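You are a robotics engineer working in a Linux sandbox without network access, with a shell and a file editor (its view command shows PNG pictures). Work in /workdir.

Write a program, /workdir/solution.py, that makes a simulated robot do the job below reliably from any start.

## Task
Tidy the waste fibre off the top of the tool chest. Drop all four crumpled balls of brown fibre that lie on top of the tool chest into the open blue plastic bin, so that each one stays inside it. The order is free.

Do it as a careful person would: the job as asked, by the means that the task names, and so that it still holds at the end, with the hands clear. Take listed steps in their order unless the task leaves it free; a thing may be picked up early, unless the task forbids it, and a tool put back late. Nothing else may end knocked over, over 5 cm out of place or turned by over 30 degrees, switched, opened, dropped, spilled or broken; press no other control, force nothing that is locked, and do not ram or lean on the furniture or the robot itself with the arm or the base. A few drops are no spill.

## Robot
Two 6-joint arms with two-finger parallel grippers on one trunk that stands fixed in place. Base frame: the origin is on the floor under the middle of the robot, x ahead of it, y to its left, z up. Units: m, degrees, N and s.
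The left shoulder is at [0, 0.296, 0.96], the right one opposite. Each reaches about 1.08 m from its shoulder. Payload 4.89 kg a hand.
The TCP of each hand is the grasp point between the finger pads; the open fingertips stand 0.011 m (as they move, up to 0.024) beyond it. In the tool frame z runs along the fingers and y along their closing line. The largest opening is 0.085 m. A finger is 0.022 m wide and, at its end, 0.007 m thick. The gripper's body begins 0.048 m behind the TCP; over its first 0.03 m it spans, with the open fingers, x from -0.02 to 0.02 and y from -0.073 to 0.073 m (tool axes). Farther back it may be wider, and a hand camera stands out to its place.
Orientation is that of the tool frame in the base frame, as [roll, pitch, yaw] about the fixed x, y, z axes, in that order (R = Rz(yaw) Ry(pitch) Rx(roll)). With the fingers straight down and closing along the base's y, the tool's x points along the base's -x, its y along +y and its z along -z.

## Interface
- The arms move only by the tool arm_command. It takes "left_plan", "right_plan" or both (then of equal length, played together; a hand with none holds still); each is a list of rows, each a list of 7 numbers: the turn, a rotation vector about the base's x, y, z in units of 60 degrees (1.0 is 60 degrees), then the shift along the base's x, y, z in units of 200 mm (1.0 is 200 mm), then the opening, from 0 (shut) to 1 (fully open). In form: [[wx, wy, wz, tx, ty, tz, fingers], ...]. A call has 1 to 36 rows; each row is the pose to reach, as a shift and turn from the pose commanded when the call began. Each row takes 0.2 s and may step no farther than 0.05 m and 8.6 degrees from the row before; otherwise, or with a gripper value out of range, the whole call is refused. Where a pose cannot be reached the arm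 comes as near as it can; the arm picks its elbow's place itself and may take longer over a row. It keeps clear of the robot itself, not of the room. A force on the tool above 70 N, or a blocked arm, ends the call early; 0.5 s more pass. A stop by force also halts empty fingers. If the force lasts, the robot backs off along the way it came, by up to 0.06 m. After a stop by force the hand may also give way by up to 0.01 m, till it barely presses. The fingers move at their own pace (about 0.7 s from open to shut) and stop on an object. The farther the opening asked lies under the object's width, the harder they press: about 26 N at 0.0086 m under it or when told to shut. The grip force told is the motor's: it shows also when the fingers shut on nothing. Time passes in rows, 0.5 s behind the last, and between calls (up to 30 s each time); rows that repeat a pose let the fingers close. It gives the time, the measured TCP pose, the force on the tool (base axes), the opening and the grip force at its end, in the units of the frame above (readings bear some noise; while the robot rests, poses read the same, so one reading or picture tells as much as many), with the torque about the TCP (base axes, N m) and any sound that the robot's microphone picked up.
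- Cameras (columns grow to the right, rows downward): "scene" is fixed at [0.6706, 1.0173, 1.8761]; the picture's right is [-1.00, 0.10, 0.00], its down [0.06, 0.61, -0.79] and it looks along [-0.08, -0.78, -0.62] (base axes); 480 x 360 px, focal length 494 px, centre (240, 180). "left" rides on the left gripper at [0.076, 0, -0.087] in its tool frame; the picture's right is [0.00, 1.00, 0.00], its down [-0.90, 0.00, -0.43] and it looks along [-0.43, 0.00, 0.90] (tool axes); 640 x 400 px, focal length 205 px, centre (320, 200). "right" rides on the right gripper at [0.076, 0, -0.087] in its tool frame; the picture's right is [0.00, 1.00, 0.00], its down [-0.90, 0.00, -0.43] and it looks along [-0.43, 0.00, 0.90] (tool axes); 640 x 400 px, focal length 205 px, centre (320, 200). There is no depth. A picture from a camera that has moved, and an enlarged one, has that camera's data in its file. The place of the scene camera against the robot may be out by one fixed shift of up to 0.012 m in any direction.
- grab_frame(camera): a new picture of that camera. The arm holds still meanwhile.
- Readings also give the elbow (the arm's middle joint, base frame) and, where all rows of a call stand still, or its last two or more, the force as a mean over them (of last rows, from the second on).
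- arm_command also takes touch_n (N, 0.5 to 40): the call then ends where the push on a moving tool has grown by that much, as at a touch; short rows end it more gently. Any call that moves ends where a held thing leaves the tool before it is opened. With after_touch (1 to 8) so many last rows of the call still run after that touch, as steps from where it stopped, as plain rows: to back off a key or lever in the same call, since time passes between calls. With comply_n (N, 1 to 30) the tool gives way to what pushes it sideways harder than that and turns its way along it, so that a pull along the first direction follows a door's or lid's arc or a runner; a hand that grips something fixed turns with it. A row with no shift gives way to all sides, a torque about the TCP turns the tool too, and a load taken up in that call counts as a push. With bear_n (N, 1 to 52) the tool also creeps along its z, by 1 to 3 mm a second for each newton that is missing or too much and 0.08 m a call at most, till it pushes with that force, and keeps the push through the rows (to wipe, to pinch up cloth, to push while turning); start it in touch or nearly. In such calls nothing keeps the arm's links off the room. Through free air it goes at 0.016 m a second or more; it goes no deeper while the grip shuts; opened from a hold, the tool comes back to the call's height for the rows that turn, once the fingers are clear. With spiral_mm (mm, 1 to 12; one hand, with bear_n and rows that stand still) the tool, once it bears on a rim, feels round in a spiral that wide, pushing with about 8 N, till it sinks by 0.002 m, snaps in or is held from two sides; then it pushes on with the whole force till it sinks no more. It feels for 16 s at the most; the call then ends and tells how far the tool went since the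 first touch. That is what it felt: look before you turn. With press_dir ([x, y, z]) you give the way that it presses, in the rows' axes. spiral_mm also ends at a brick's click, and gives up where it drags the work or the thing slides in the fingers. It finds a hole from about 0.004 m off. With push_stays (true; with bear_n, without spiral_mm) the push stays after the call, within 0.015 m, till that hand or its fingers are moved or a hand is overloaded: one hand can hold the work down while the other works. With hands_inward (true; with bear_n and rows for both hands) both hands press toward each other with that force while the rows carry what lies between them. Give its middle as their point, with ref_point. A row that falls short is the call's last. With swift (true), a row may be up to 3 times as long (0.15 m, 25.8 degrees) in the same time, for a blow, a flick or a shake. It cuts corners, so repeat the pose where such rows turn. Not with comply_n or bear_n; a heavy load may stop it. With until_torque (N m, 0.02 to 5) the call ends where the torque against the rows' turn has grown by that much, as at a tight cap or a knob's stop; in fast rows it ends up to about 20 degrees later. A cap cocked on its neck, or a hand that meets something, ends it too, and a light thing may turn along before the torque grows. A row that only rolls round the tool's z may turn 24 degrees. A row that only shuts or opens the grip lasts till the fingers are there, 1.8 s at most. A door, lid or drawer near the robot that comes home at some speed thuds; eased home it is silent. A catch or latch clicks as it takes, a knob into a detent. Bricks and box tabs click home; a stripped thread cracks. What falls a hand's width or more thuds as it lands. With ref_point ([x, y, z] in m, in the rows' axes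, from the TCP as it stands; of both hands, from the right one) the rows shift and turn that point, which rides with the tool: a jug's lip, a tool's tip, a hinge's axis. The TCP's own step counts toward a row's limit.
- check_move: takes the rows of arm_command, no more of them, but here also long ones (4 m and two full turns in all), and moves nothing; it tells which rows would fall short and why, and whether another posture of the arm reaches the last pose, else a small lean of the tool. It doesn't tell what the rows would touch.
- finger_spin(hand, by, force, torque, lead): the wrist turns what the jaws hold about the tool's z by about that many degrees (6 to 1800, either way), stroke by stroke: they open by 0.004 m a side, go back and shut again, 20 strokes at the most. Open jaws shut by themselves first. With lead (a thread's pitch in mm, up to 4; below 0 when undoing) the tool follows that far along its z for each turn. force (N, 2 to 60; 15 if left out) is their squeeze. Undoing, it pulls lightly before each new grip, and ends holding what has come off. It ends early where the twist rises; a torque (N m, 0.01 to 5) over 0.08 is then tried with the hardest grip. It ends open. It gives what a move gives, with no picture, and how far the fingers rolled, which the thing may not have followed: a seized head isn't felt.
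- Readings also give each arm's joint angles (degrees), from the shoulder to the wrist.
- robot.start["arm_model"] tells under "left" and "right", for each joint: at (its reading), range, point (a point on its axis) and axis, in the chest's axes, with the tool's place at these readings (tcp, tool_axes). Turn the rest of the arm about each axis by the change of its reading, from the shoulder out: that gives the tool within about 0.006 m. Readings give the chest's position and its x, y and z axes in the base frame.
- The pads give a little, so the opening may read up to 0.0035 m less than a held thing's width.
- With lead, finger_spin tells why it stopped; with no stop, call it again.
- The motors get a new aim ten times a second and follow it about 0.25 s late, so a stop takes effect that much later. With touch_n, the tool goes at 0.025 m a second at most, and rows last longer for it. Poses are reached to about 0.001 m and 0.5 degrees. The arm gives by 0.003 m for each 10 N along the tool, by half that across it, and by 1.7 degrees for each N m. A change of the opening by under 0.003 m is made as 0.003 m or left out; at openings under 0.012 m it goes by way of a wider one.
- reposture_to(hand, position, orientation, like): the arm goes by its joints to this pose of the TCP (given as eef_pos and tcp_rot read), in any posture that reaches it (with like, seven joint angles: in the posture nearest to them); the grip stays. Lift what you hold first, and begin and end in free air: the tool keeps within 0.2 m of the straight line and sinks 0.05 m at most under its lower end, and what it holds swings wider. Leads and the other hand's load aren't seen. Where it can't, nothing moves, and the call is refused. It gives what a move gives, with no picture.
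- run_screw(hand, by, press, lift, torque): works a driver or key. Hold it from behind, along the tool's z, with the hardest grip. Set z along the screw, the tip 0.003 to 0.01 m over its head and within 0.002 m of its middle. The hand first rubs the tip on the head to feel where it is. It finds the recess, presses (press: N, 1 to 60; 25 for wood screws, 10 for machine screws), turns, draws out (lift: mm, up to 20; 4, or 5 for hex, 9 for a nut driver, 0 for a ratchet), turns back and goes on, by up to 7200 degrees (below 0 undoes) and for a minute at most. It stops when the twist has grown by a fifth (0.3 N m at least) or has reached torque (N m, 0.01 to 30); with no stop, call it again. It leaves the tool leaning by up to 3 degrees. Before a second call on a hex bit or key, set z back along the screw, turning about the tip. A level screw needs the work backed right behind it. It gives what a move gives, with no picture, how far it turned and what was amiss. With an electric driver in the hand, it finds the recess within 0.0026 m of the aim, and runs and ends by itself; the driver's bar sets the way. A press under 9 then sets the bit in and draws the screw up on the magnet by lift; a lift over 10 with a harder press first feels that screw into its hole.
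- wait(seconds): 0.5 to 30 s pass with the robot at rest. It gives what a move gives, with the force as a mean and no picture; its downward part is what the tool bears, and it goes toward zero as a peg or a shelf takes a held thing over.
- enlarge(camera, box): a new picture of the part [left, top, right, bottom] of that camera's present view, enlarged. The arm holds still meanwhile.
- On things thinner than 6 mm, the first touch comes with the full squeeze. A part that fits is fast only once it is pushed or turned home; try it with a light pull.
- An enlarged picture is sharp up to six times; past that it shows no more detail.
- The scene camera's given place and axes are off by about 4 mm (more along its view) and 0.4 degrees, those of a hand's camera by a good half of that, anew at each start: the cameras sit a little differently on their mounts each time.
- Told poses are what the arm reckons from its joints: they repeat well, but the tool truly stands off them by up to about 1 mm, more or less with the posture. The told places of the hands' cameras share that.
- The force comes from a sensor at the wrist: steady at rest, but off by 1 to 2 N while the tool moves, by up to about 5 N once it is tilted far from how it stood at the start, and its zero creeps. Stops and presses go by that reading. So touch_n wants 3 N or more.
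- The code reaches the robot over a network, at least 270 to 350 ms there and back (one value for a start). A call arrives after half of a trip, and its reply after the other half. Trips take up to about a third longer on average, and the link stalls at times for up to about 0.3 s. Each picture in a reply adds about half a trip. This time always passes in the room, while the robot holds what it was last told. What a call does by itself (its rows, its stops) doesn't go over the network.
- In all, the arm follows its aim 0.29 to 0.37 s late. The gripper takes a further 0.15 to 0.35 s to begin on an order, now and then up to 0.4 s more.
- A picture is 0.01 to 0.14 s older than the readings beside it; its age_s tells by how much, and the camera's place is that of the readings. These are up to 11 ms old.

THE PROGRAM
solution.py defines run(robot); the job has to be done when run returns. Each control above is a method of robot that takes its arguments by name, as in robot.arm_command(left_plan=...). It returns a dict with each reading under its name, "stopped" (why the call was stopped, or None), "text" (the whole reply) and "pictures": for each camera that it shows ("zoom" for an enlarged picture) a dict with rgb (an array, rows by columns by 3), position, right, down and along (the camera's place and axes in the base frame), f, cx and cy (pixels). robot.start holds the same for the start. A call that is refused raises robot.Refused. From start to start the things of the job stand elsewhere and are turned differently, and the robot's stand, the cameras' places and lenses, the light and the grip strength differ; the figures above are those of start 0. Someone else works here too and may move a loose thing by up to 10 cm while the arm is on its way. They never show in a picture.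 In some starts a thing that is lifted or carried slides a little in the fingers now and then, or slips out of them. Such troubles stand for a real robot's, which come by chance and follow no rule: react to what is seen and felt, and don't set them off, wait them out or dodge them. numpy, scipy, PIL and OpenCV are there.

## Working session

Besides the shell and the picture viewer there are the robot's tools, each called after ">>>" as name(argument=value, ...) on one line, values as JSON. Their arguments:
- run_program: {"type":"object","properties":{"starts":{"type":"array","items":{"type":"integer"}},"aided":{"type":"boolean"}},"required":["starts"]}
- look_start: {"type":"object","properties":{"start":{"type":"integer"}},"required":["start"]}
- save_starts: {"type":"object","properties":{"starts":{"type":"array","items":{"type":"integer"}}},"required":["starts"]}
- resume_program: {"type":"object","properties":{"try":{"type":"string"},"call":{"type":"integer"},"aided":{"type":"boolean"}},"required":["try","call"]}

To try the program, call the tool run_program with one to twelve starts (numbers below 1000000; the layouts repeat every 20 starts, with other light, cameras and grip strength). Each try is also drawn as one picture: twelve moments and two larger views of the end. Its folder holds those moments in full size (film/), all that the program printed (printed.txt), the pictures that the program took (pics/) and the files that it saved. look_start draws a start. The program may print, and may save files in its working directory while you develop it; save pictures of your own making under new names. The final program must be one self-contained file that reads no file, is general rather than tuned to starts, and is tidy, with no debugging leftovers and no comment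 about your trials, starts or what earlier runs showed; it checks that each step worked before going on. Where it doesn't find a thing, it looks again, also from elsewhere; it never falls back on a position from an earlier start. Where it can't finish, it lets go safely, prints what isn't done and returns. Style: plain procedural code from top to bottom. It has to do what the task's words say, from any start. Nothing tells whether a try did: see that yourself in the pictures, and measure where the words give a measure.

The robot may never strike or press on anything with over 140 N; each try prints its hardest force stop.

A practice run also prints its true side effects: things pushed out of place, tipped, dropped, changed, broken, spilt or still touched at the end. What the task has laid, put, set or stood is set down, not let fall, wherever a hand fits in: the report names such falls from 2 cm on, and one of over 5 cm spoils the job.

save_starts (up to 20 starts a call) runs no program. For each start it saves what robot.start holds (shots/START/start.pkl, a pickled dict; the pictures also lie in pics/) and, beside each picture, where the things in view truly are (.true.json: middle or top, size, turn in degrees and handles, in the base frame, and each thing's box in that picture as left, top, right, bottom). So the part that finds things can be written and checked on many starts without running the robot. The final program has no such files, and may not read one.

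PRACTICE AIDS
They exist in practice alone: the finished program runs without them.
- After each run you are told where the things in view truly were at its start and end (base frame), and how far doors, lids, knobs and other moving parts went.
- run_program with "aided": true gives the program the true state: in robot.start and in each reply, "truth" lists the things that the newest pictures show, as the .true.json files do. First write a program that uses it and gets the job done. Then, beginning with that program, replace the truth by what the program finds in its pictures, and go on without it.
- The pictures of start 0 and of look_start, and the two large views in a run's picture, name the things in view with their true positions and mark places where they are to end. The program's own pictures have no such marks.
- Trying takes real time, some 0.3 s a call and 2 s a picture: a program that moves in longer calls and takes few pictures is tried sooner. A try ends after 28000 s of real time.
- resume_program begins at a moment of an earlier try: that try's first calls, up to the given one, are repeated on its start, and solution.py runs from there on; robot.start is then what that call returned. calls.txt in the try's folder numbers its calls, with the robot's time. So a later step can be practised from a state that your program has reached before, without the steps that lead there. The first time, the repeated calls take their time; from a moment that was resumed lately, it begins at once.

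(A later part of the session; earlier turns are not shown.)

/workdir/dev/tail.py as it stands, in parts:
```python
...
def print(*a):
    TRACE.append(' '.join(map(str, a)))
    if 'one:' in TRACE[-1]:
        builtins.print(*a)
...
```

```bash
cd /workdir && ls runs/014_start52202 runs/014_start52202/pics | head -30; for s in 52202 53303; do echo == $s; python - <<E
import re
L=[l.split() for l in open('runs/014_start$s/calls.txt')]
print(' '.join((f"[{l[0]}:{l[1]}]" if l[3]=='arm_command' else 'g') for l in L))
E
done; head -c 900 $(ls runs/014_start52202/pics/*.json | sed -n 20p)
```

```text
runs/014_start52202:
calls.txt
film
film.png
pics
printed.txt
solution.py

runs/014_start52202/pics:
000_left.json
000_left.png
000_right.json
000_right.png
000_scene.json
000_scene.png
002_left.json
002_left.png
003_right.json
003_right.png
004_scene.json
004_scene.png
007_left.json
007_left.png
008_right.json
008_right.png
009_scene.json
009_scene.png
013_left.json
013_left.png
014_right.json
== 52202
[1:2.8] g g g [5:6.2] [6:7.5] g g g [10:12.4] [11:16.6] g g g [15:25.1] [16:31.1] [17:34.4] [18:37.9] [19:40.8] g g g [23:47.1] [24:50.4] g g g [28:53.8] [29:58.9] g g [32:64.3] g [34:68.9] [35:72.1] [36:75.8] [37:79.3] [38:82.1] g g g [42:88.5] [43:92.2] g g g [47:95.9] [48:101.1] g g [51:106.5] g [53:111.1] [54:114.4] [55:118.6] g g g [59:127.7] g [61:130.2] [62:133.2] [63:135.3] [64:139.2] [65:142.0] g g g [69:147.7] [70:152.3] g g g [74:155.8] [75:161.0] g g [78:166.5] g [80:170.8] [81:174.2] [82:180.1] g g g [86:189.7] [87:196.2] g g g [91:205.4] g [93:208.1] [94:211.0] [95:213.2] [96:219.7] [97:226.2] [98:229.0] g g g [102:234.3] [103:238.1] g g g [107:241.5] [108:246.8] g g [111:252.3] g [113:256.7] [114:258.9] [115:261.0] [116:264.8] [117:267.5] g g g [121:272.9] [122:276.1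] g g g [126:279.4] [127:284.5] g g [130:289.9] g [132:294.2] [133:297.6] [134:302.6] g g g [138:307.7] g g g [142:315.2] g [144:318.1] [145:320.6] [146:322.6] [147:326.9] [148:329.6] g g g [152:334.6] [153:338.0] g g g [157:341.2] [158:346.4] g g [161:351.8] g [163:356.5] [164:359.6] [165:364.6] g g g [169:372.3] g [171:375.1] [172:377.6] [173:379.6] [174:383.5] [175:386.2] g g g [179:390.9] [180:396.9] g g g [184:404.4] [185:407.2]
== 53303
[1:2.9] g g g [5:6.3] [6:7.7] g g g [10:12.8] [11:16.6] g g g [15:25.5] [16:30.1] [17:33.5] [18:36.7] [19:39.5] g g g [23:45.7] [24:50.1] g g g [28:53.7] [29:58.9] g g [32:64.7] g [34:69.1] [35:72.4] [36:76.2] g g g [40:80.0] g g g [44:89.5] g [46:92.4] [47:95.4] [48:97.6] [49:102.0] [50:104.8] g g g [54:110.7] [55:113.8] g g g [59:117.7] [60:122.9] g g [63:128.6] g [65:133.8] [66:137.2] [67:140.5] [68:143.7] [69:146.5] g g g [73:155.4] [74:159.2] g g g [78:162.8] [79:168.0] g g [82:173.5] g [84:178.0] [85:182.1] [86:188.9] g g g [90:194.2] g g g [94:203.5] g [96:206.2] [97:209.2] [98:211.2] [99:215.0] [100:217.8] g g g [104:225.8] [105:229.2] g g g [109:232.7] [110:237.9] g g [113:243.7] g [115:248.4] [116:251.6] [117:255.9] g g g [121:260.6] g g g [125:268.9] g [127:271.9] [128:274.5] [129:276.5] [130:281.1] [131:283.9] g g g [135:291.0] [136:296.6] g g g [140:302.5] [141:308.1] g g [144:313.8] g [146:319.2] [147:322.7] [148:327.4] g g g [152:332.3] g g g [156:339.7] g [158:342.7] [159:345.1] [160:347.1] [161:352.6] [162:355.4] g g g [166:360.3] [167:363.7] g g g [171:369.1] [172:371.9]
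{"position": [0.4544, -0.3799, 1.477], "right": [-0.0039, 1.0, 0.0007], "down": [0.851, 0.0029, 0.5251], "along": [0.5251, 0.0026, -0.851], "f": 204.6, "cx": 320.0, "cy": 200.0, "age_s": 0.035}
```

>>> run_program(starts=[63212,64313,65414,66515,67616,68717,69818,70919,72001,73108,74211,75313])

```text
start 63212: the program ran to its end; ended at 308 s after 149 calls; force stops 0; side effects: none; picture: runs/015_start63212/film.png
truly, at the start (base frame, m): matted fibre clump middle [0.535, -0.164, 0.987], turned 62.0 degrees; parts bin middle [0.675, 0.153, 1.022], turned -156.0 degrees; matted fibre clump middle [0.599, -0.078, 0.985], turned 92.0 degrees; matted fibre clump middle [0.617, 0.352, 0.982], turned -78.0 degrees; matted fibre clump middle [0.866, 0.215, 0.985], turned -164.0 degrees
truly, at the end (base frame, m): matted fibre clump middle [0.657, 0.161, 0.991], turned 108.0 degrees; parts bin middle [0.675, 0.153, 1.022], turned -156.0 degrees; matted fibre clump middle [0.666, 0.084, 0.988], turned 38.0 degrees; matted fibre clump middle [0.713, 0.159, 0.986], turned -169.0 degrees; matted fibre clump middle [0.607, 0.185, 0.983], turned -157.0 degrees
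truly, parts that move: top tool chest drawer slides from 0 (shut) to 375 (open) mm: 0 at the start, 0 to 0 on the way, 0 at the end; second tool chest drawer slides from 0 (shut) to 375 (open) mm: 0 at the start, 0 to 0 on the way, 0 at the end; third tool chest drawer slides from 0 (shut) to 375 (open) mm: 0 at the start, 0 to 0 on the way, 0 at the end; fourth tool chest drawer slides from 0 (shut) to 375 (open) mm: 0 at the start, 0 to 0 on the way, 0 at the end
Done: all four balls are in the bin.

start 64313: the program ran to its end; ended at 316 s after 146 calls; force stops 0; side effects: none; picture: runs/015_start64313/film.png
truly, at the start (base frame, m): matted fibre clump middle [0.538, -0.269, 0.987], turned -119.0 degrees; parts bin middle [0.705, -0.034, 1.022], turned 109.0 degrees; matted fibre clump middle [0.822, -0.285, 0.985], turned -35.0 degrees; matted fibre clump middle [0.702, 0.2, 0.982], turned 39.0 degrees; matted fibre clump middle [0.881, 0.135, 0.985], turned 32.0 degrees
truly, at the end (base frame, m): matted fibre clump middle [0.702, -0.06, 0.991], turned -166.0 degrees; parts bin middle [0.705, -0.034, 1.022], turned 109.0 degrees; matted fibre clump middle [0.666, -0.009, 0.987], turned -81.0 degrees; matted fibre clump middle [0.772, 0.006, 0.986], turned -117.0 degrees; matted fibre clump middle [0.728, -0.018, 0.989], turned -8.0 degrees
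truly, parts that move: top tool chest drawer slides from 0 (shut) to 375 (open) mm: 0 at the start, 0 to 0 on the way, 0 at the end; second tool chest drawer slides from 0 (shut) to 375 (open) mm: 0 at the start, 0 to 0 on the way, 0 at the end; third tool chest drawer slides from 0 (shut) to 375 (open) mm: 0 at the start, 0 to 0 on the way, 0 at the end; fourth tool chest drawer slides from 0 (shut) to 375 (open) mm: 0 at the start, 0 to 0 on the way, 0 at the end
Done: all four balls are in the bin.

start 65414: the program ran to its end; ended at 325 s after 150 calls; force stops 0; side effects: none; picture: runs/015_start65414/film.png
truly, at the start (base frame, m): matted fibre clump middle [0.572, -0.28, 0.987], turned -155.0 degrees; parts bin middle [0.59, 0.027, 1.022], turned -11.0 degrees; matted fibre clump middle [0.754, -0.146, 0.985], turned 24.0 degrees; matted fibre clump middle [0.493, 0.271, 0.982], turned 114.0 degrees; matted fibre clump middle [0.62, 0.275, 0.985], turned -68.0 degrees
truly, at the end (base frame, m): matted fibre clump middle [0.545, 0.005, 0.979], turned -96.0 degrees; parts bin middle [0.59, 0.027, 1.022], turned -11.0 degrees; matted fibre clump middle [0.637, 0.016, 0.992], turned -158.0 degrees; matted fibre clump middle [0.592, 0.062, 0.986], turned 139.0 degrees; matted fibre clump middle [0.596, -0.019, 0.983], turned -45.0 degrees
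truly, parts that move: top tool chest drawer slides from 0 (shut) to 375 (open) mm: 0 at the start, 0 to 0 on the way, 0 at the end; second tool chest drawer slides from 0 (shut) to 375 (open) mm: 0 at the start, 0 to 0 on the way, 0 at the end; third tool chest drawer slides from 0 (shut) to 375 (open) mm: 0 at the start, 0 to 0 on the way, 0 at the end
Done: all four balls are in the bin.

start 66515: the program ran to its end; ended at 387 s after 167 calls; force stops 0; side effects: none; picture: runs/015_start66515/film.png
truly, at the start (base frame, m): matted fibre clump middle [0.499, -0.045, 0.987], turned 96.0 degrees; parts bin middle [0.739, -0.036, 1.022], turned 105.0 degrees; matted fibre clump middle [0.849, -0.192, 0.985], turned -26.0 degrees; matted fibre clump middle [0.549, 0.27, 0.982], turned -161.0 degrees; matted fibre clump middle [0.663, 0.21, 0.985], turned -62.0 degrees
truly, at the end (base frame, m): matted fibre clump middle [0.774, -0.008, 0.991], turned -1.0 degrees; parts bin middle [0.739, -0.036, 1.022], turned 105.0 degrees; matted fibre clump middle [0.703, -0.065, 0.988], turned -65.0 degrees; matted fibre clump middle [0.724, 0.003, 0.986], turned 21.0 degrees; matted fibre clump middle [0.768, -0.05, 0.989], turned -11.0 degrees
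truly, parts that move: top tool chest drawer slides from 0 (shut) to 375 (open) mm: 0 at the start, 0 to 0 on the way, 0 at the end; second tool chest drawer slides from 0 (shut) to 375 (open) mm: 0 at the start, 0 to 0 on the way, 0 at the end; third tool chest drawer slides from 0 (shut) to 375 (open) mm: 0 at the start, 0 to 0 on the way, 0 at the end; fourth tool chest drawer slides from 0 (shut) to 375 (open) mm: 0 at the start, 0 to 0 on the way, 0 at the end
Done: all four balls are in the bin.

start 67616: the program ran to its end; ended at 291 s after 145 calls; force stops 0; side effects: none; picture: runs/015_start67616/film.png
truly, at the start (base frame, m): matted fibre clump middle [0.72, -0.186, 0.987], turned -82.0 degrees; parts bin middle [0.584, 0.018, 1.022], turned -68.0 degrees; matted fibre clump middle [0.626, -0.168, 0.985], turned -115.0 degrees; matted fibre clump middle [0.512, 0.23, 0.982], turned -138.0 degrees; matted fibre clump middle [0.603, 0.245, 0.985], turned -166.0 degrees
truly, at the end (base frame, m): matted fibre clump middle [0.564, -0.017, 0.993], turned -47.0 degrees; parts bin middle [0.584, 0.018, 1.022], turned -68.0 degrees; matted fibre clump middle [0.554, 0.046, 0.989], turned -52.0 degrees; matted fibre clump middle [0.609, 0.011, 0.986], turned -103.0 degrees; matted fibre clump middle [0.532, -0.023, 0.979], turned -148.0 degrees
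truly, parts that move: top tool chest drawer slides from 0 (shut) to 375 (open) mm: 0 at the start, 0 to 0 on the way, 0 at the end; second tool chest drawer slides from 0 (shut) to 375 (open) mm: 0 at the start, 0 to 0 on the way, 0 at the end; third tool chest drawer slides from 0 (shut) to 375 (open) mm: 0 at the start, 0 to 0 on the way, 0 at the end; fourth tool chest drawer slides from 0 (shut) to 375 (open) mm: 0 at the start, 0 to 0 on the way, 0 at the end
Done: all four balls are in the bin.

start 68717: the program ran to its end; ended at 314 s after 145 calls; force stops 0; side effects: none; picture: runs/015_start68717/film.png
truly, at the start (base frame, m): matted fibre clump middle [0.845, -0.207, 0.987], turned -17.0 degrees; parts bin middle [0.628, 0.174, 1.022], turned -70.0 degrees; matted fibre clump middle [0.582, -0.274, 0.985], turned 57.0 degrees; matted fibre clump middle [0.498, -0.005, 0.982], turned 60.0 degrees; matted fibre clump middle [0.827, 0.32, 0.985], turned 159.0 degrees
truly, at the end (base frame, m): matted fibre clump middle [0.709, 0.208, 0.984], turned -25.0 degrees; parts bin middle [0.628, 0.174, 1.022], turned -70.0 degrees; matted fibre clump middle [0.584, 0.193, 0.987], turned 74.0 degrees; matted fibre clump middle [0.596, 0.135, 0.984], turned 135.0 degrees; matted fibre clump middle [0.659, 0.149, 0.989], turned -175.0 degrees
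truly, parts that move: top tool chest drawer slides from 0 (shut) to 375 (open) mm: 0 at the start, 0 to 0 on the way, 0 at the end; second tool chest drawer slides from 0 (shut) to 375 (open) mm: 0 at the start, 0 to 0 on the way, 0 at the end; third tool chest drawer slides from 0 (shut) to 375 (open) mm: 0 at the start, 0 to 0 on the way, 0 at the end; fourth tool chest drawer slides from 0 (shut) to 375 (open) mm: 0 at the start, 0 to 0 on the way, 0 at the end
Done: all four balls are in the bin.

start 69818: the program ran to its end; ended at 327 s after 153 calls; force stops 0; side effects: none; picture: runs/015_start69818/film.png
truly, at the start (base frame, m): matted fibre clump middle [0.53, -0.212, 0.987], turned -118.0 degrees; parts bin middle [0.589, -0.088, 1.022], turned -92.0 degrees; matted fibre clump middle [0.789, -0.218, 0.985], turned -128.0 degrees; matted fibre clump middle [0.636, 0.108, 0.982], turned -41.0 degrees; matted fibre clump middle [0.53, 0.043, 0.985], turned 7.0 degrees
truly, at the end (base frame, m): matted fibre clump middle [0.563, -0.062, 0.991], turned -117.0 degrees; parts bin middle [0.589, -0.088, 1.022], turned -92.0 degrees; matted fibre clump middle [0.538, -0.092, 0.987], turned -123.0 degrees; matted fibre clump middle [0.614, -0.057, 0.983], turned -111.0 degrees; matted fibre clump middle [0.598, -0.108, 0.983], turned 113.0 degrees
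truly, parts that move: top tool chest drawer slides from 0 (shut) to 375 (open) mm: 0 at the start, 0 to 0 on the way, 0 at the end; second tool chest drawer slides from 0 (shut) to 375 (open) mm: 0 at the start, 0 to 0 on the way, 0 at the end; third tool chest drawer slides from 0 (shut) to 375 (open) mm: 0 at the start, 0 to 0 on the way, 0 at the end; fourth tool chest drawer slides from 0 (shut) to 375 (open) mm: 0 at the start, 0 to 0 on the way, 0 at the end
Done: all four balls are in the bin.

start 70919: the program ran to its end; ended at 300 s after 145 calls; force stops 0; side effects: none; picture: runs/015_start70919/film.png
truly, at the start (base frame, m): matted fibre clump middle [0.562, -0.164, 0.987], turned 28.0 degrees; parts bin middle [0.765, 0.053, 1.022], turned -179.0 degrees; matted fibre clump middle [0.699, -0.259, 0.985], turned -121.0 degrees; matted fibre clump middle [0.596, 0.207, 0.982], turned -70.0 degrees; matted fibre clump middle [0.615, 0.292, 0.985], turned -29.0 degrees
truly, at the end (base frame, m): matted fibre clump middle [0.757, 0.002, 0.985], turned -40.0 degrees; parts bin middle [0.765, 0.053, 1.022], turned -179.0 degrees; matted fibre clump middle [0.807, 0.036, 0.988], turned -154.0 degrees; matted fibre clump middle [0.763, 0.083, 0.986], turned -16.0 degrees; matted fibre clump middle [0.724, 0.028, 0.989], turned -68.0 degrees
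truly, parts that move: top tool chest drawer slides from 0 (shut) to 375 (open) mm: 0 at the start, 0 to 0 on the way, 0 at the end; second tool chest drawer slides from 0 (shut) to 375 (open) mm: 0 at the start, 0 to 0 on the way, 0 at the end; third tool chest drawer slides from 0 (shut) to 375 (open) mm: 0 at the start, 0 to 0 on the way, 0 at the end; fourth tool chest drawer slides from 0 (shut) to 375 (open) mm: 0 at the start, 0 to 0 on the way, 0 at the end
Done: all four balls are in the bin.

start 72001: the program ran to its end; ended at 338 s after 154 calls; force stops 0; side effects: none; picture: runs/015_start72001/film.png
truly, at the start (base frame, m): matted fibre clump middle [0.807, -0.24, 0.987], turned 97.0 degrees; parts bin middle [0.814, 0.006, 1.022], turned -92.0 degrees; matted fibre clump middle [0.873, -0.113, 0.985], turned 0.0 degrees; matted fibre clump middle [0.669, 0.145, 0.982], turned 38.0 degrees; matted fibre clump middle [0.625, 0.253, 0.985], turned 78.0 degrees
truly, at the end (base frame, m): matted fibre clump middle [0.871, 0.032, 0.991], turned -46.0 degrees; parts bin middle [0.814, 0.006, 1.022], turned -92.0 degrees; matted fibre clump middle [0.747, -0.005, 0.987], turned 7.0 degrees; matted fibre clump middle [0.811, 0.037, 0.993], turned -86.0 degrees; matted fibre clump middle [0.82, -0.027, 0.989], turned -148.0 degrees
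truly, parts that move: top tool chest drawer slides from 0 (shut) to 375 (open) mm: 0 at the start, 0 to 0 on the way, 0 at the end; second tool chest drawer slides from 0 (shut) to 375 (open) mm: 0 at the start, 0 to 0 on the way, 0 at the end; third tool chest drawer slides from 0 (shut) to 375 (open) mm: 0 at the start, 0 to 0 on the way, 0 at the end; fourth tool chest drawer slides from 0 (shut) to 375 (open) mm: 0 at the start, 0 to 0 on the way, 0 at the end
Done: all four balls are in the bin.

start 73108: the program ran to its end; ended at 306 s after 145 calls; force stops 0; side effects: none; picture: runs/015_start73108/film.png
truly, at the start (base frame, m): matted fibre clump middle [0.499, -0.123, 0.987], turned -122.0 degrees; parts bin middle [0.738, 0.076, 1.022], turned 92.0 degrees; matted fibre clump middle [0.872, -0.111, 0.985], turned -65.0 degrees; matted fibre clump middle [0.665, 0.321, 0.982], turned 28.0 degrees; matted fibre clump middle [0.505, 0.372, 0.985], turned 2.0 degrees
truly, at the end (base frame, m): matted fibre clump middle [0.794, 0.069, 0.991], turned -43.0 degrees; parts bin middle [0.738, 0.076, 1.022], turned 92.0 degrees; matted fibre clump middle [0.734, 0.031, 0.988], turned 105.0 degrees; matted fibre clump middle [0.713, 0.094, 0.983], turned 45.0 degrees; matted fibre clump middle [0.791, 0.127, 0.979], turned -81.0 degrees
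truly, parts that move: top tool chest drawer slides from 0 (shut) to 375 (open) mm: 0 at the start, 0 to 0 on the way, 0 at the end; second tool chest drawer slides from 0 (shut) to 375 (open) mm: 0 at the start, 0 to 0 on the way, 0 at the end; third tool chest drawer slides from 0 (shut) to 375 (open) mm: 0 at the start, 0 to 0 on the way, 0 at the end; fourth tool chest drawer slides from 0 (shut) to 375 (open) mm: 0 at the start, 0 to 0 on the way, 0 at the end
Done: all four balls are in the bin.

start 74211: the program ran to its end; ended at 306 s after 141 calls; force stops 0; side effects: none; picture: runs/015_start74211/film.png
truly, at the start (base frame, m): matted fibre clump middle [0.707, -0.063, 0.987], turned -83.0 degrees; parts bin middle [0.662, 0.07, 1.022], turned 92.0 degrees; matted fibre clump middle [0.917, -0.072, 0.985], turned 146.0 degrees; matted fibre clump middle [0.641, 0.331, 0.982], turned -71.0 degrees; matted fibre clump middle [0.84, 0.229, 0.985], turned -40.0 degrees
truly, at the end (base frame, m): matted fibre clump middle [0.697, 0.037, 0.991], turned -50.0 degrees; parts bin middle [0.662, 0.07, 1.022], turned 92.0 degrees; matted fibre clump middle [0.642, 0.027, 0.988], turned 18.0 degrees; matted fibre clump middle [0.581, 0.023, 0.983], turned 3.0 degrees; matted fibre clump middle [0.645, 0.102, 0.989], turned -116.0 degrees
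truly, parts that move: top tool chest drawer slides from 0 (shut) to 375 (open) mm: 0 at the start, 0 to 0 on the way, 0 at the end; second tool chest drawer slides from 0 (shut) to 375 (open) mm: 0 at the start, 0 to 0 on the way, 0 at the end; third tool chest drawer slides from 0 (shut) to 375 (open) mm: 0 at the start, 0 to 0 on the way, 0 at the end; fourth tool chest drawer slides from 0 (shut) to 375 (open) mm: 0 at the start, 0 to 0 on the way, 0 at the end
Done: all four balls are in the bin.

start 75313: the program ran to its end; ended at 306 s after 145 calls; force stops 0; side effects: none; picture: runs/015_start75313/film.png
truly, at the start (base frame, m): matted fibre clump middle [0.538, -0.269, 0.987], turned -119.0 degrees; parts bin middle [0.705, -0.034, 1.022], turned 109.0 degrees; matted fibre clump middle [0.822, -0.285, 0.985], turned -35.0 degrees; matted fibre clump middle [0.702, 0.199, 0.982], turned 39.0 degrees; matted fibre clump middle [0.881, 0.135, 0.985], turned 32.0 degrees
truly, at the end (base frame, m): matted fibre clump middle [0.7, -0.005, 0.979], turned 103.0 degrees; parts bin middle [0.705, -0.034, 1.022], turned 109.0 degrees; matted fibre clump middle [0.665, -0.077, 0.988], turned 31.0 degrees; matted fibre clump middle [0.79, -0.036, 0.986], turned 102.0 degrees; matted fibre clump middle [0.751, 0.012, 0.985], turned -15.0 degrees
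truly, parts that move: top tool chest drawer slides from 0 (shut) to 375 (open) mm: 0 at the start, 0 to 0 on the way, 0 at the end; second tool chest drawer slides from 0 (shut) to 375 (open) mm: 0 at the start, 0 to 0 on the way, 0 at the end; third tool chest drawer slides from 0 (shut) to 375 (open) mm: 0 at the start, 0 to 0 on the way, 0 at the end; fourth tool chest drawer slides from 0 (shut) to 375 (open) mm: 0 at the start, 0 to 0 on the way, 0 at the end
Done: all four balls are in the bin.
```

```bash
cd /workdir && python - <<'E'
import numpy as np,glob,re
ends={50000:((.63,-.002,-81),[(.642,.036,.991),(.584,.008,.987),(.604,-.04,.983),(.656,-.014,.983)]),
51101:((.814,.006,-92),[(.851,.042,.991),(.734,.045,.988),(.784,.049,.993),(.819,-.014,.989)]),
52202:((.759,.019,-160),[(.79,.052,.991),(.814,-.015,.979),(.75,-.052,.98),(.716,.009,.983)]),
53303:((.644,.058,-83),[(.627,.036,.991),(.708,.047,.988),(.598,.088,.983),(.661,.066,.989)]),
54404:((.765,-.046,0),[(.78,-.04,.991),(.735,-.108,.979),(.799,-.105,.986),(.74,-.047,.989)]),
55505:((.678,.026,-70),[(.721,.014,.991),(.628,-.034,.991),(.662,.01,.983),(.675,.062,.978)]),
56606:((.611,.017,111),[(.646,-.014,.991),(.596,.011,.987),(.632,.048,.986),(.537,.002,.978)]),
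57707:((.663,.007,-157),[(.605,.024,.991),(.641,.017,.987),(.699,.007,.986),(.665,.094,.979)]),
58808:((.738,.076,92),[(.744,.121,.991),(.676,.07,.979),(.734,.056,.986),(.791,.084,.989)]),
59909:((.551,.072,-116),[(.499,.089,.991),(.511,.047,.979),(.576,.071,.983),(.543,.117,.978)]),
61010:((.743,.021,172),[(.715,.08,.984),(.708,.03,.979),(.754,-.015,.983),(.789,.072,.981)]),
62111:((.662,.07,92),[(.629,.022,.991),(.66,.06,1.003),(.652,.106,.983),(.699,.078,.981)]),
63212:((.675,.153,-156),[(.657,.161,.991),(.666,.084,.988),(.713,.159,.986),(.607,.185,.983)]),
64313:((.705,-.034,109),[(.702,-.06,.991),(.666,-.009,.987),(.772,.006,.986),(.728,-.018,.989)]),
65414:((.59,.027,-11),[(.545,.005,.979),(.637,.016,.992),(.592,.062,.986),(.596,-.019,.983)]),
66515:((.739,-.036,105),[(.774,-.008,.991),(.703,-.065,.988),(.724,.003,.986),(.768,-.05,.989)]),
67616:((.584,.018,-68),[(.564,-.017,.993),(.554,.046,.989),(.609,.011,.986),(.532,-.023,.979)]),
68717:((.628,.174,-70),[(.709,.208,.984),(.584,.193,.987),(.596,.135,.984),(.659,.149,.989)]),
69818:((.589,-.088,-92),[(.563,-.062,.991),(.538,-.092,.987),(.614,-.057,.983),(.598,-.108,.983)]),
70919:((.765,.053,-179),[(.757,.002,.985),(.807,.036,.988),(.763,.083,.986),(.724,.028,.989)]),
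72001:((.814,.006,-92),[(.871,.032,.991),(.747,-.005,.987),(.811,.037,.993),(.82,-.027,.989)]),
73108:((.738,.076,92),[(.794,.069,.991),(.734,.031,.988),(.713,.094,.983),(.791,.127,.979)]),
74211:((.662,.07,92),[(.697,.037,.991),(.642,.027,.988),(.581,.023,.983),(.645,.102,.989)]),
75313:((.705,-.034,109),[(.7,-.005,.979),(.665,-.077,.988),(.79,-.036,.986),(.751,.012,.985)])}
for s,(b,P) in ends.items():
    c,n=np.cos(np.radians(b[2])),np.sin(np.radians(b[2])); P=np.array(P)
    loc=(P[:,:2]-b[:2])@np.array([[c,-n],[n,c]])
    d=glob.glob(f'runs/01[45]_start{s}')[0]
    seq=''.join('c' if l.split()[3]=='arm_command' else 'g' for l in open(d+'/calls.txt'))
    print(s,'least margin to wall %.3f'%(np.array([.075,.1175])-np.abs(loc)).min(),'zmax',P[:,2].max(),'reach-ins',len(re.findall('(?<=c)gg(?=c)',seq)),'closings',len(re.findall('cggcgc',seq)),'releases',len(re.findall('gggcgc',seq)))
E
cmp solution.py dev/main.py && cmp solution.py runs/015_start75313/solution.py && echo same
```

```text
50000 least margin to wall 0.039 zmax 0.991 reach-ins 4 closings 4 releases 4
51101 least margin to wall 0.033 zmax 0.993 reach-ins 4 closings 4 releases 4
52202 least margin to wall 0.031 zmax 0.991 reach-ins 6 closings 6 releases 4
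53303 least margin to wall 0.040 zmax 0.991 reach-ins 5 closings 5 releases 4
54404 least margin to wall 0.041 zmax 0.991 reach-ins 4 closings 4 releases 4
55505 least margin to wall 0.036 zmax 0.991 reach-ins 4 closings 4 releases 4
56606 least margin to wall 0.034 zmax 0.991 reach-ins 4 closings 4 releases 4
57707 least margin to wall 0.028 zmax 0.991 reach-ins 4 closings 4 releases 4
58808 least margin to wall 0.030 zmax 0.991 reach-ins 4 closings 4 releases 4
59909 least margin to wall 0.035 zmax 0.991 reach-ins 4 closings 4 releases 4
61010 least margin to wall 0.037 zmax 0.984 reach-ins 4 closings 4 releases 4
62111 least margin to wall 0.028 zmax 1.003 reach-ins 4 closings 4 releases 4
63212 least margin to wall 0.026 zmax 0.991 reach-ins 4 closings 4 releases 4
64313 least margin to wall 0.039 zmax 0.991 reach-ins 4 closings 4 releases 4
65414 least margin to wall 0.027 zmax 0.992 reach-ins 4 closings 4 releases 4
66515 least margin to wall 0.033 zmax 0.991 reach-ins 4 closings 4 releases 3
67616 least margin to wall 0.038 zmax 0.993 reach-ins 4 closings 4 releases 4
68717 least margin to wall 0.030 zmax 0.989 reach-ins 4 closings 4 releases 4
69818 least margin to wall 0.043 zmax 0.991 reach-ins 4 closings 4 releases 4
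70919 least margin to wall 0.033 zmax 0.989 reach-ins 4 closings 4 releases 4
72001 least margin to wall 0.042 zmax 0.993 reach-ins 4 closings 4 releases 4
73108 least margin to wall 0.026 zmax 0.991 reach-ins 4 closings 4 releases 4
74211 least margin to wall 0.031 zmax 0.991 reach-ins 4 closings 4 releases 4
75313 least margin to wall 0.038 zmax 0.988 reach-ins 4 closings 4 releases 4
same
```

```bash
cd /workdir && python - <<'E'
import cv2,glob,numpy as np
L=[l.split() for l in open('runs/015_start66515/calls.txt')]
print(' '.join((f"[{l[0]}:{l[1]}]" if l[3]=='arm_command' else 'g') for l in L))
def im(d,n):
    f=glob.glob(f'runs/{d}/pics/{n:03d}_*.png')[0]
    a=cv2.resize(cv2.imread(f),(480,300)); cv2.putText(a,f'{d[9:]} {f.split("/")[-1]}',(5,20),0,0.6,(0,255,255),2); return a
rows=[('014_start52202',(20,21,33,39,40)[0:]),('014_start52202',(99,100,112,118,119)),('014_start53303',(51,52,64,70,71))]
cv2.imwrite('dev/x.png',np.vstack([np.hstack([im(d,n) for n in ns]) for d,ns in rows]))
E
```

```text
[1:2.8] g g g [5:6.1] [6:7.5] g g g [10:12.3] [11:16.1] g g g [15:24.6] [16:29.5] [17:32.9] [18:36.1] [19:38.9] g g g [23:45.0] [24:48.4] g g g [28:51.7] [29:57.0] g g [32:62.5] g [34:67.9] [35:71.2] [36:77.3] g g g [40:87.0] g [42:89.7] [43:92.7] [44:94.6] [45:100.2] [46:103.0] g g g [50:109.2] [51:112.6] g g g [55:116.0] [56:121.3] g g [59:126.8] g [61:131.1] [62:134.5] [63:140.4] g g g [67:149.9] g [69:152.5] [70:155.5] [71:157.7] [72:162.7] [73:165.5] g g g [77:171.1] [78:174.2] g g g [82:177.8] [83:183.0] g g [86:188.4] g [88:193.4] [89:196.7] [90:202.8] g g g [94:206.8] g g g [98:215.7] g [100:218.5] [101:221.3] [102:223.3] [103:227.5] [104:230.3] g g g [108:235.2] [109:239.2] g g g [113:242.5] [114:247.8] g g [117:253.2] g [119:258.1] [120:261.5] [121:265.5] g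 g g [125:271.3] [126:275.3] [127:278.1] g g g [131:283.0] [132:288.4] g g g [136:295.8] [137:298.7] [138:301.4] [139:308.0] g g g [143:316.5] [144:319.3] [145:322.1] [146:328.1] g g g [150:336.0] [151:338.8] [152:341.6] [153:348.2] [154:354.8] g g g [158:363.2] [159:369.8] [160:372.6] [161:375.4] [162:378.6] g g g [166:383.7] [167:386.4]Traceback (most recent call last):
  File "<stdin>", line 8, in <module>
  File "<stdin>", line 5, in im
IndexError: list index out of range
```

View /workdir/dev/x.png

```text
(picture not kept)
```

```bash
cd /workdir && for d in 014_start52202 014_start53303 015_start66515; do ls runs/$d/pics | grep png | tr '\n' ' '; echo; done
```

```text
000_left.png 000_right.png 000_scene.png 002_left.png 003_right.png 004_scene.png 007_left.png 008_right.png 009_scene.png 013_left.png 014_right.png 015_scene.png 024_left.png 025_right.png 026_scene.png 030_left.png 031_right.png 032_scene.png 036_left.png 037_right.png 040_left.png 048_left.png 049_right.png 050_scene.png 054_left.png 055_right.png 056_scene.png 060_left.png 061_right.png 064_left.png 069_left.png 070_right.png 071_scene.png 074_right.png 081_left.png 082_right.png 084_scene.png 088_left.png 089_right.png 090_scene.png 093_left.png 094_right.png 097_right.png 103_left.png 104_right.png 105_scene.png 109_left.png 110_right.png 111_scene.png 113_left.png 122_left.png 123_right.png 124_scene.png 127_left.png 128_right.png 129_scene.png 132_left.png 133_right.png 136_left.png 143_left.png 144_right.png 145_scene.png 148_left.png 149_right.png 150_scene.png 153_left.png 154_right.png 156_left.png 161_left.png 162_right.png 163_scene.png 165_left.png 166_right.png 167_scene.png 169_right.png 176_left.png 177_right.png 178_scene.png 181_left.png 182_right.png 183_scene.png 186_left.png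 187_right.png 189_right.png 194_left.png 195_right.png 196_scene.png 198_left.png 205_left.png 206_right.png 207_scene.png 210_left.png 211_right.png 212_scene.png 
000_left.png 000_right.png 000_scene.png 002_left.png 003_right.png 004_scene.png 007_left.png 008_right.png 009_scene.png 013_left.png 014_right.png 015_scene.png 024_left.png 025_right.png 026_scene.png 030_left.png 031_right.png 032_scene.png 036_left.png 037_right.png 040_left.png 045_left.png 046_right.png 047_scene.png 049_left.png 050_right.png 051_scene.png 054_right.png 062_left.png 063_right.png 064_scene.png 068_left.png 069_right.png 070_scene.png 074_left.png 075_right.png 077_right.png 085_left.png 086_right.png 087_scene.png 091_left.png 092_right.png 093_scene.png 096_left.png 097_right.png 100_left.png 105_left.png 106_right.png 107_scene.png 109_left.png 110_right.png 111_scene.png 113_right.png 121_left.png 122_right.png 123_scene.png 126_left.png 127_right.png 128_scene.png 131_left.png 132_right.png 135_right.png 139_left.png 140_right.png 142_scene.png 144_left.png 145_right.png 146_scene.png 148_left.png 155_left.png 156_right.png 157_scene.png 160_left.png 161_right.png 162_scene.png 165_left.png 166_right.png 169_right.png 173_left.png 174_right.png 175_scene.png 177_left.png 178_right.png 179_scene.png 181_left.png 188_left.png 189_right.png 190_scene.png 193_left.png 194_right.png 195_scene.png 
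000_left.png 000_right.png 000_scene.png 002_left.png 003_right.png 004_scene.png 007_left.png 008_right.png 009_scene.png 013_left.png 014_right.png 015_scene.png 024_left.png 025_right.png 026_scene.png 030_left.png 031_right.png 032_scene.png 036_left.png 037_right.png 040_left.png 046_left.png 047_right.png 048_scene.png 051_right.png 059_left.png 060_right.png 061_scene.png 065_left.png 066_right.png 067_scene.png 071_left.png 072_right.png 074_right.png 080_left.png 081_right.png 082_scene.png 085_left.png 092_left.png 093_right.png 094_scene.png 097_left.png 098_right.png 099_scene.png 102_left.png 103_right.png 106_left.png 111_left.png 112_right.png 113_scene.png 115_left.png 116_right.png 117_scene.png 119_right.png 126_left.png 127_right.png 128_scene.png 131_left.png 132_right.png 133_scene.png 136_left.png 137_right.png 140_right.png 144_left.png 145_right.png 146_scene.png 150_left.png 151_right.png 152_scene.png 155_left.png 156_right.png 157_scene.png 163_left.png 164_right.png 165_scene.png 171_left.png 172_right.png 173_scene.png 180_left.png 181_right.png 182_scene.png 189_left.png 190_right.png 191_scene.png 
```

```bash
cd /workdir && python - <<'E'
import cv2,glob,numpy as np
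def im(d,n):
    f=glob.glob(f'runs/{d}/pics/{n:03d}_*.png')[0]
    a=cv2.resize(cv2.imread(f),(480,300)); cv2.putText(a,f'{d[9:]} {f.split("/")[-1]}',(5,20),0,0.6,(0,255,255),2); return a
rows=[('014_start52202',(24,40,48,49)),('014_start52202',(122,136,143,144)),('014_start53303',(63,77,85,86)),('015_start66515',(127,140,145,151))]
cv2.imwrite('dev/incidents.png',np.vstack([np.hstack([im(d,n) for n in ns]) for d,ns in rows]))
E
```

```text
(no output)
```

View /workdir/dev/incidents.png

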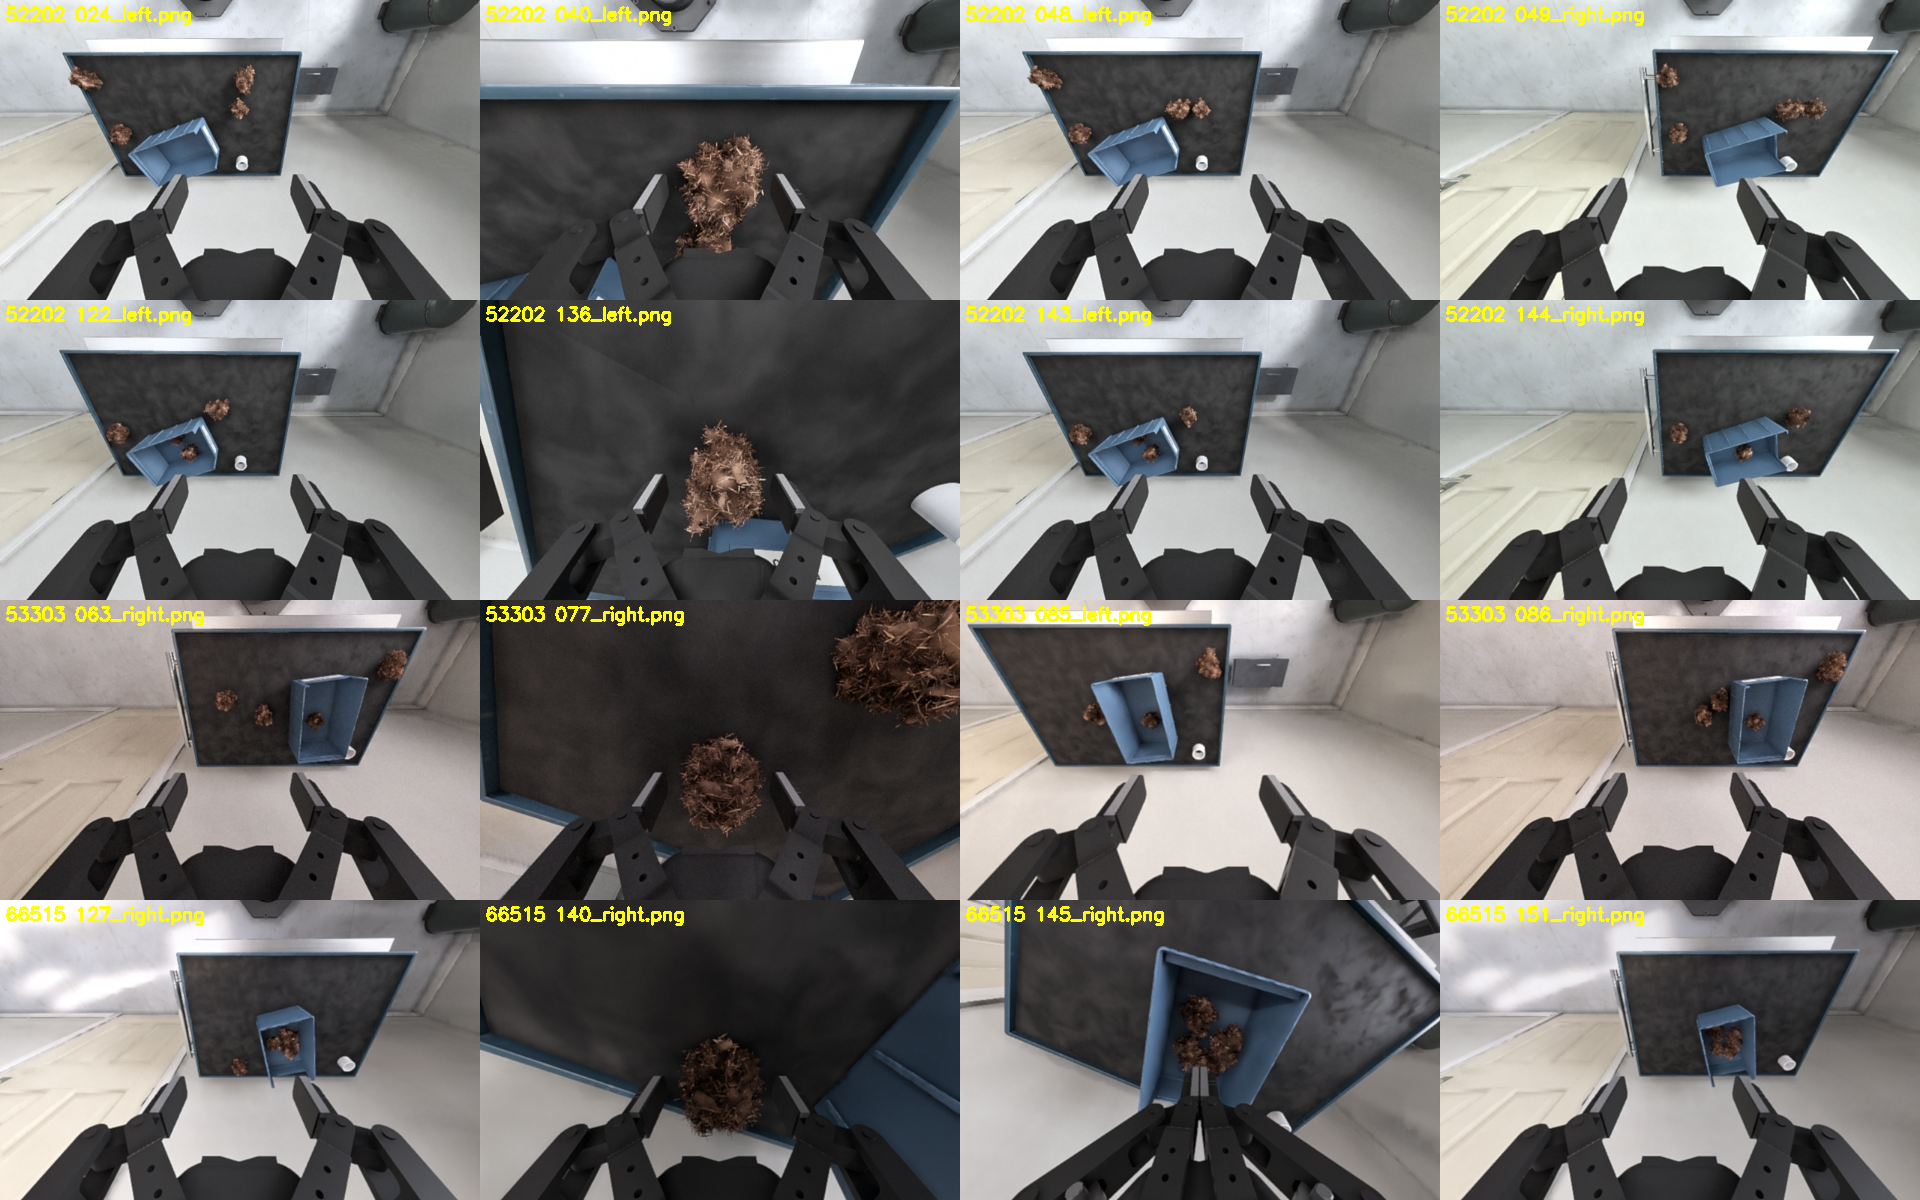

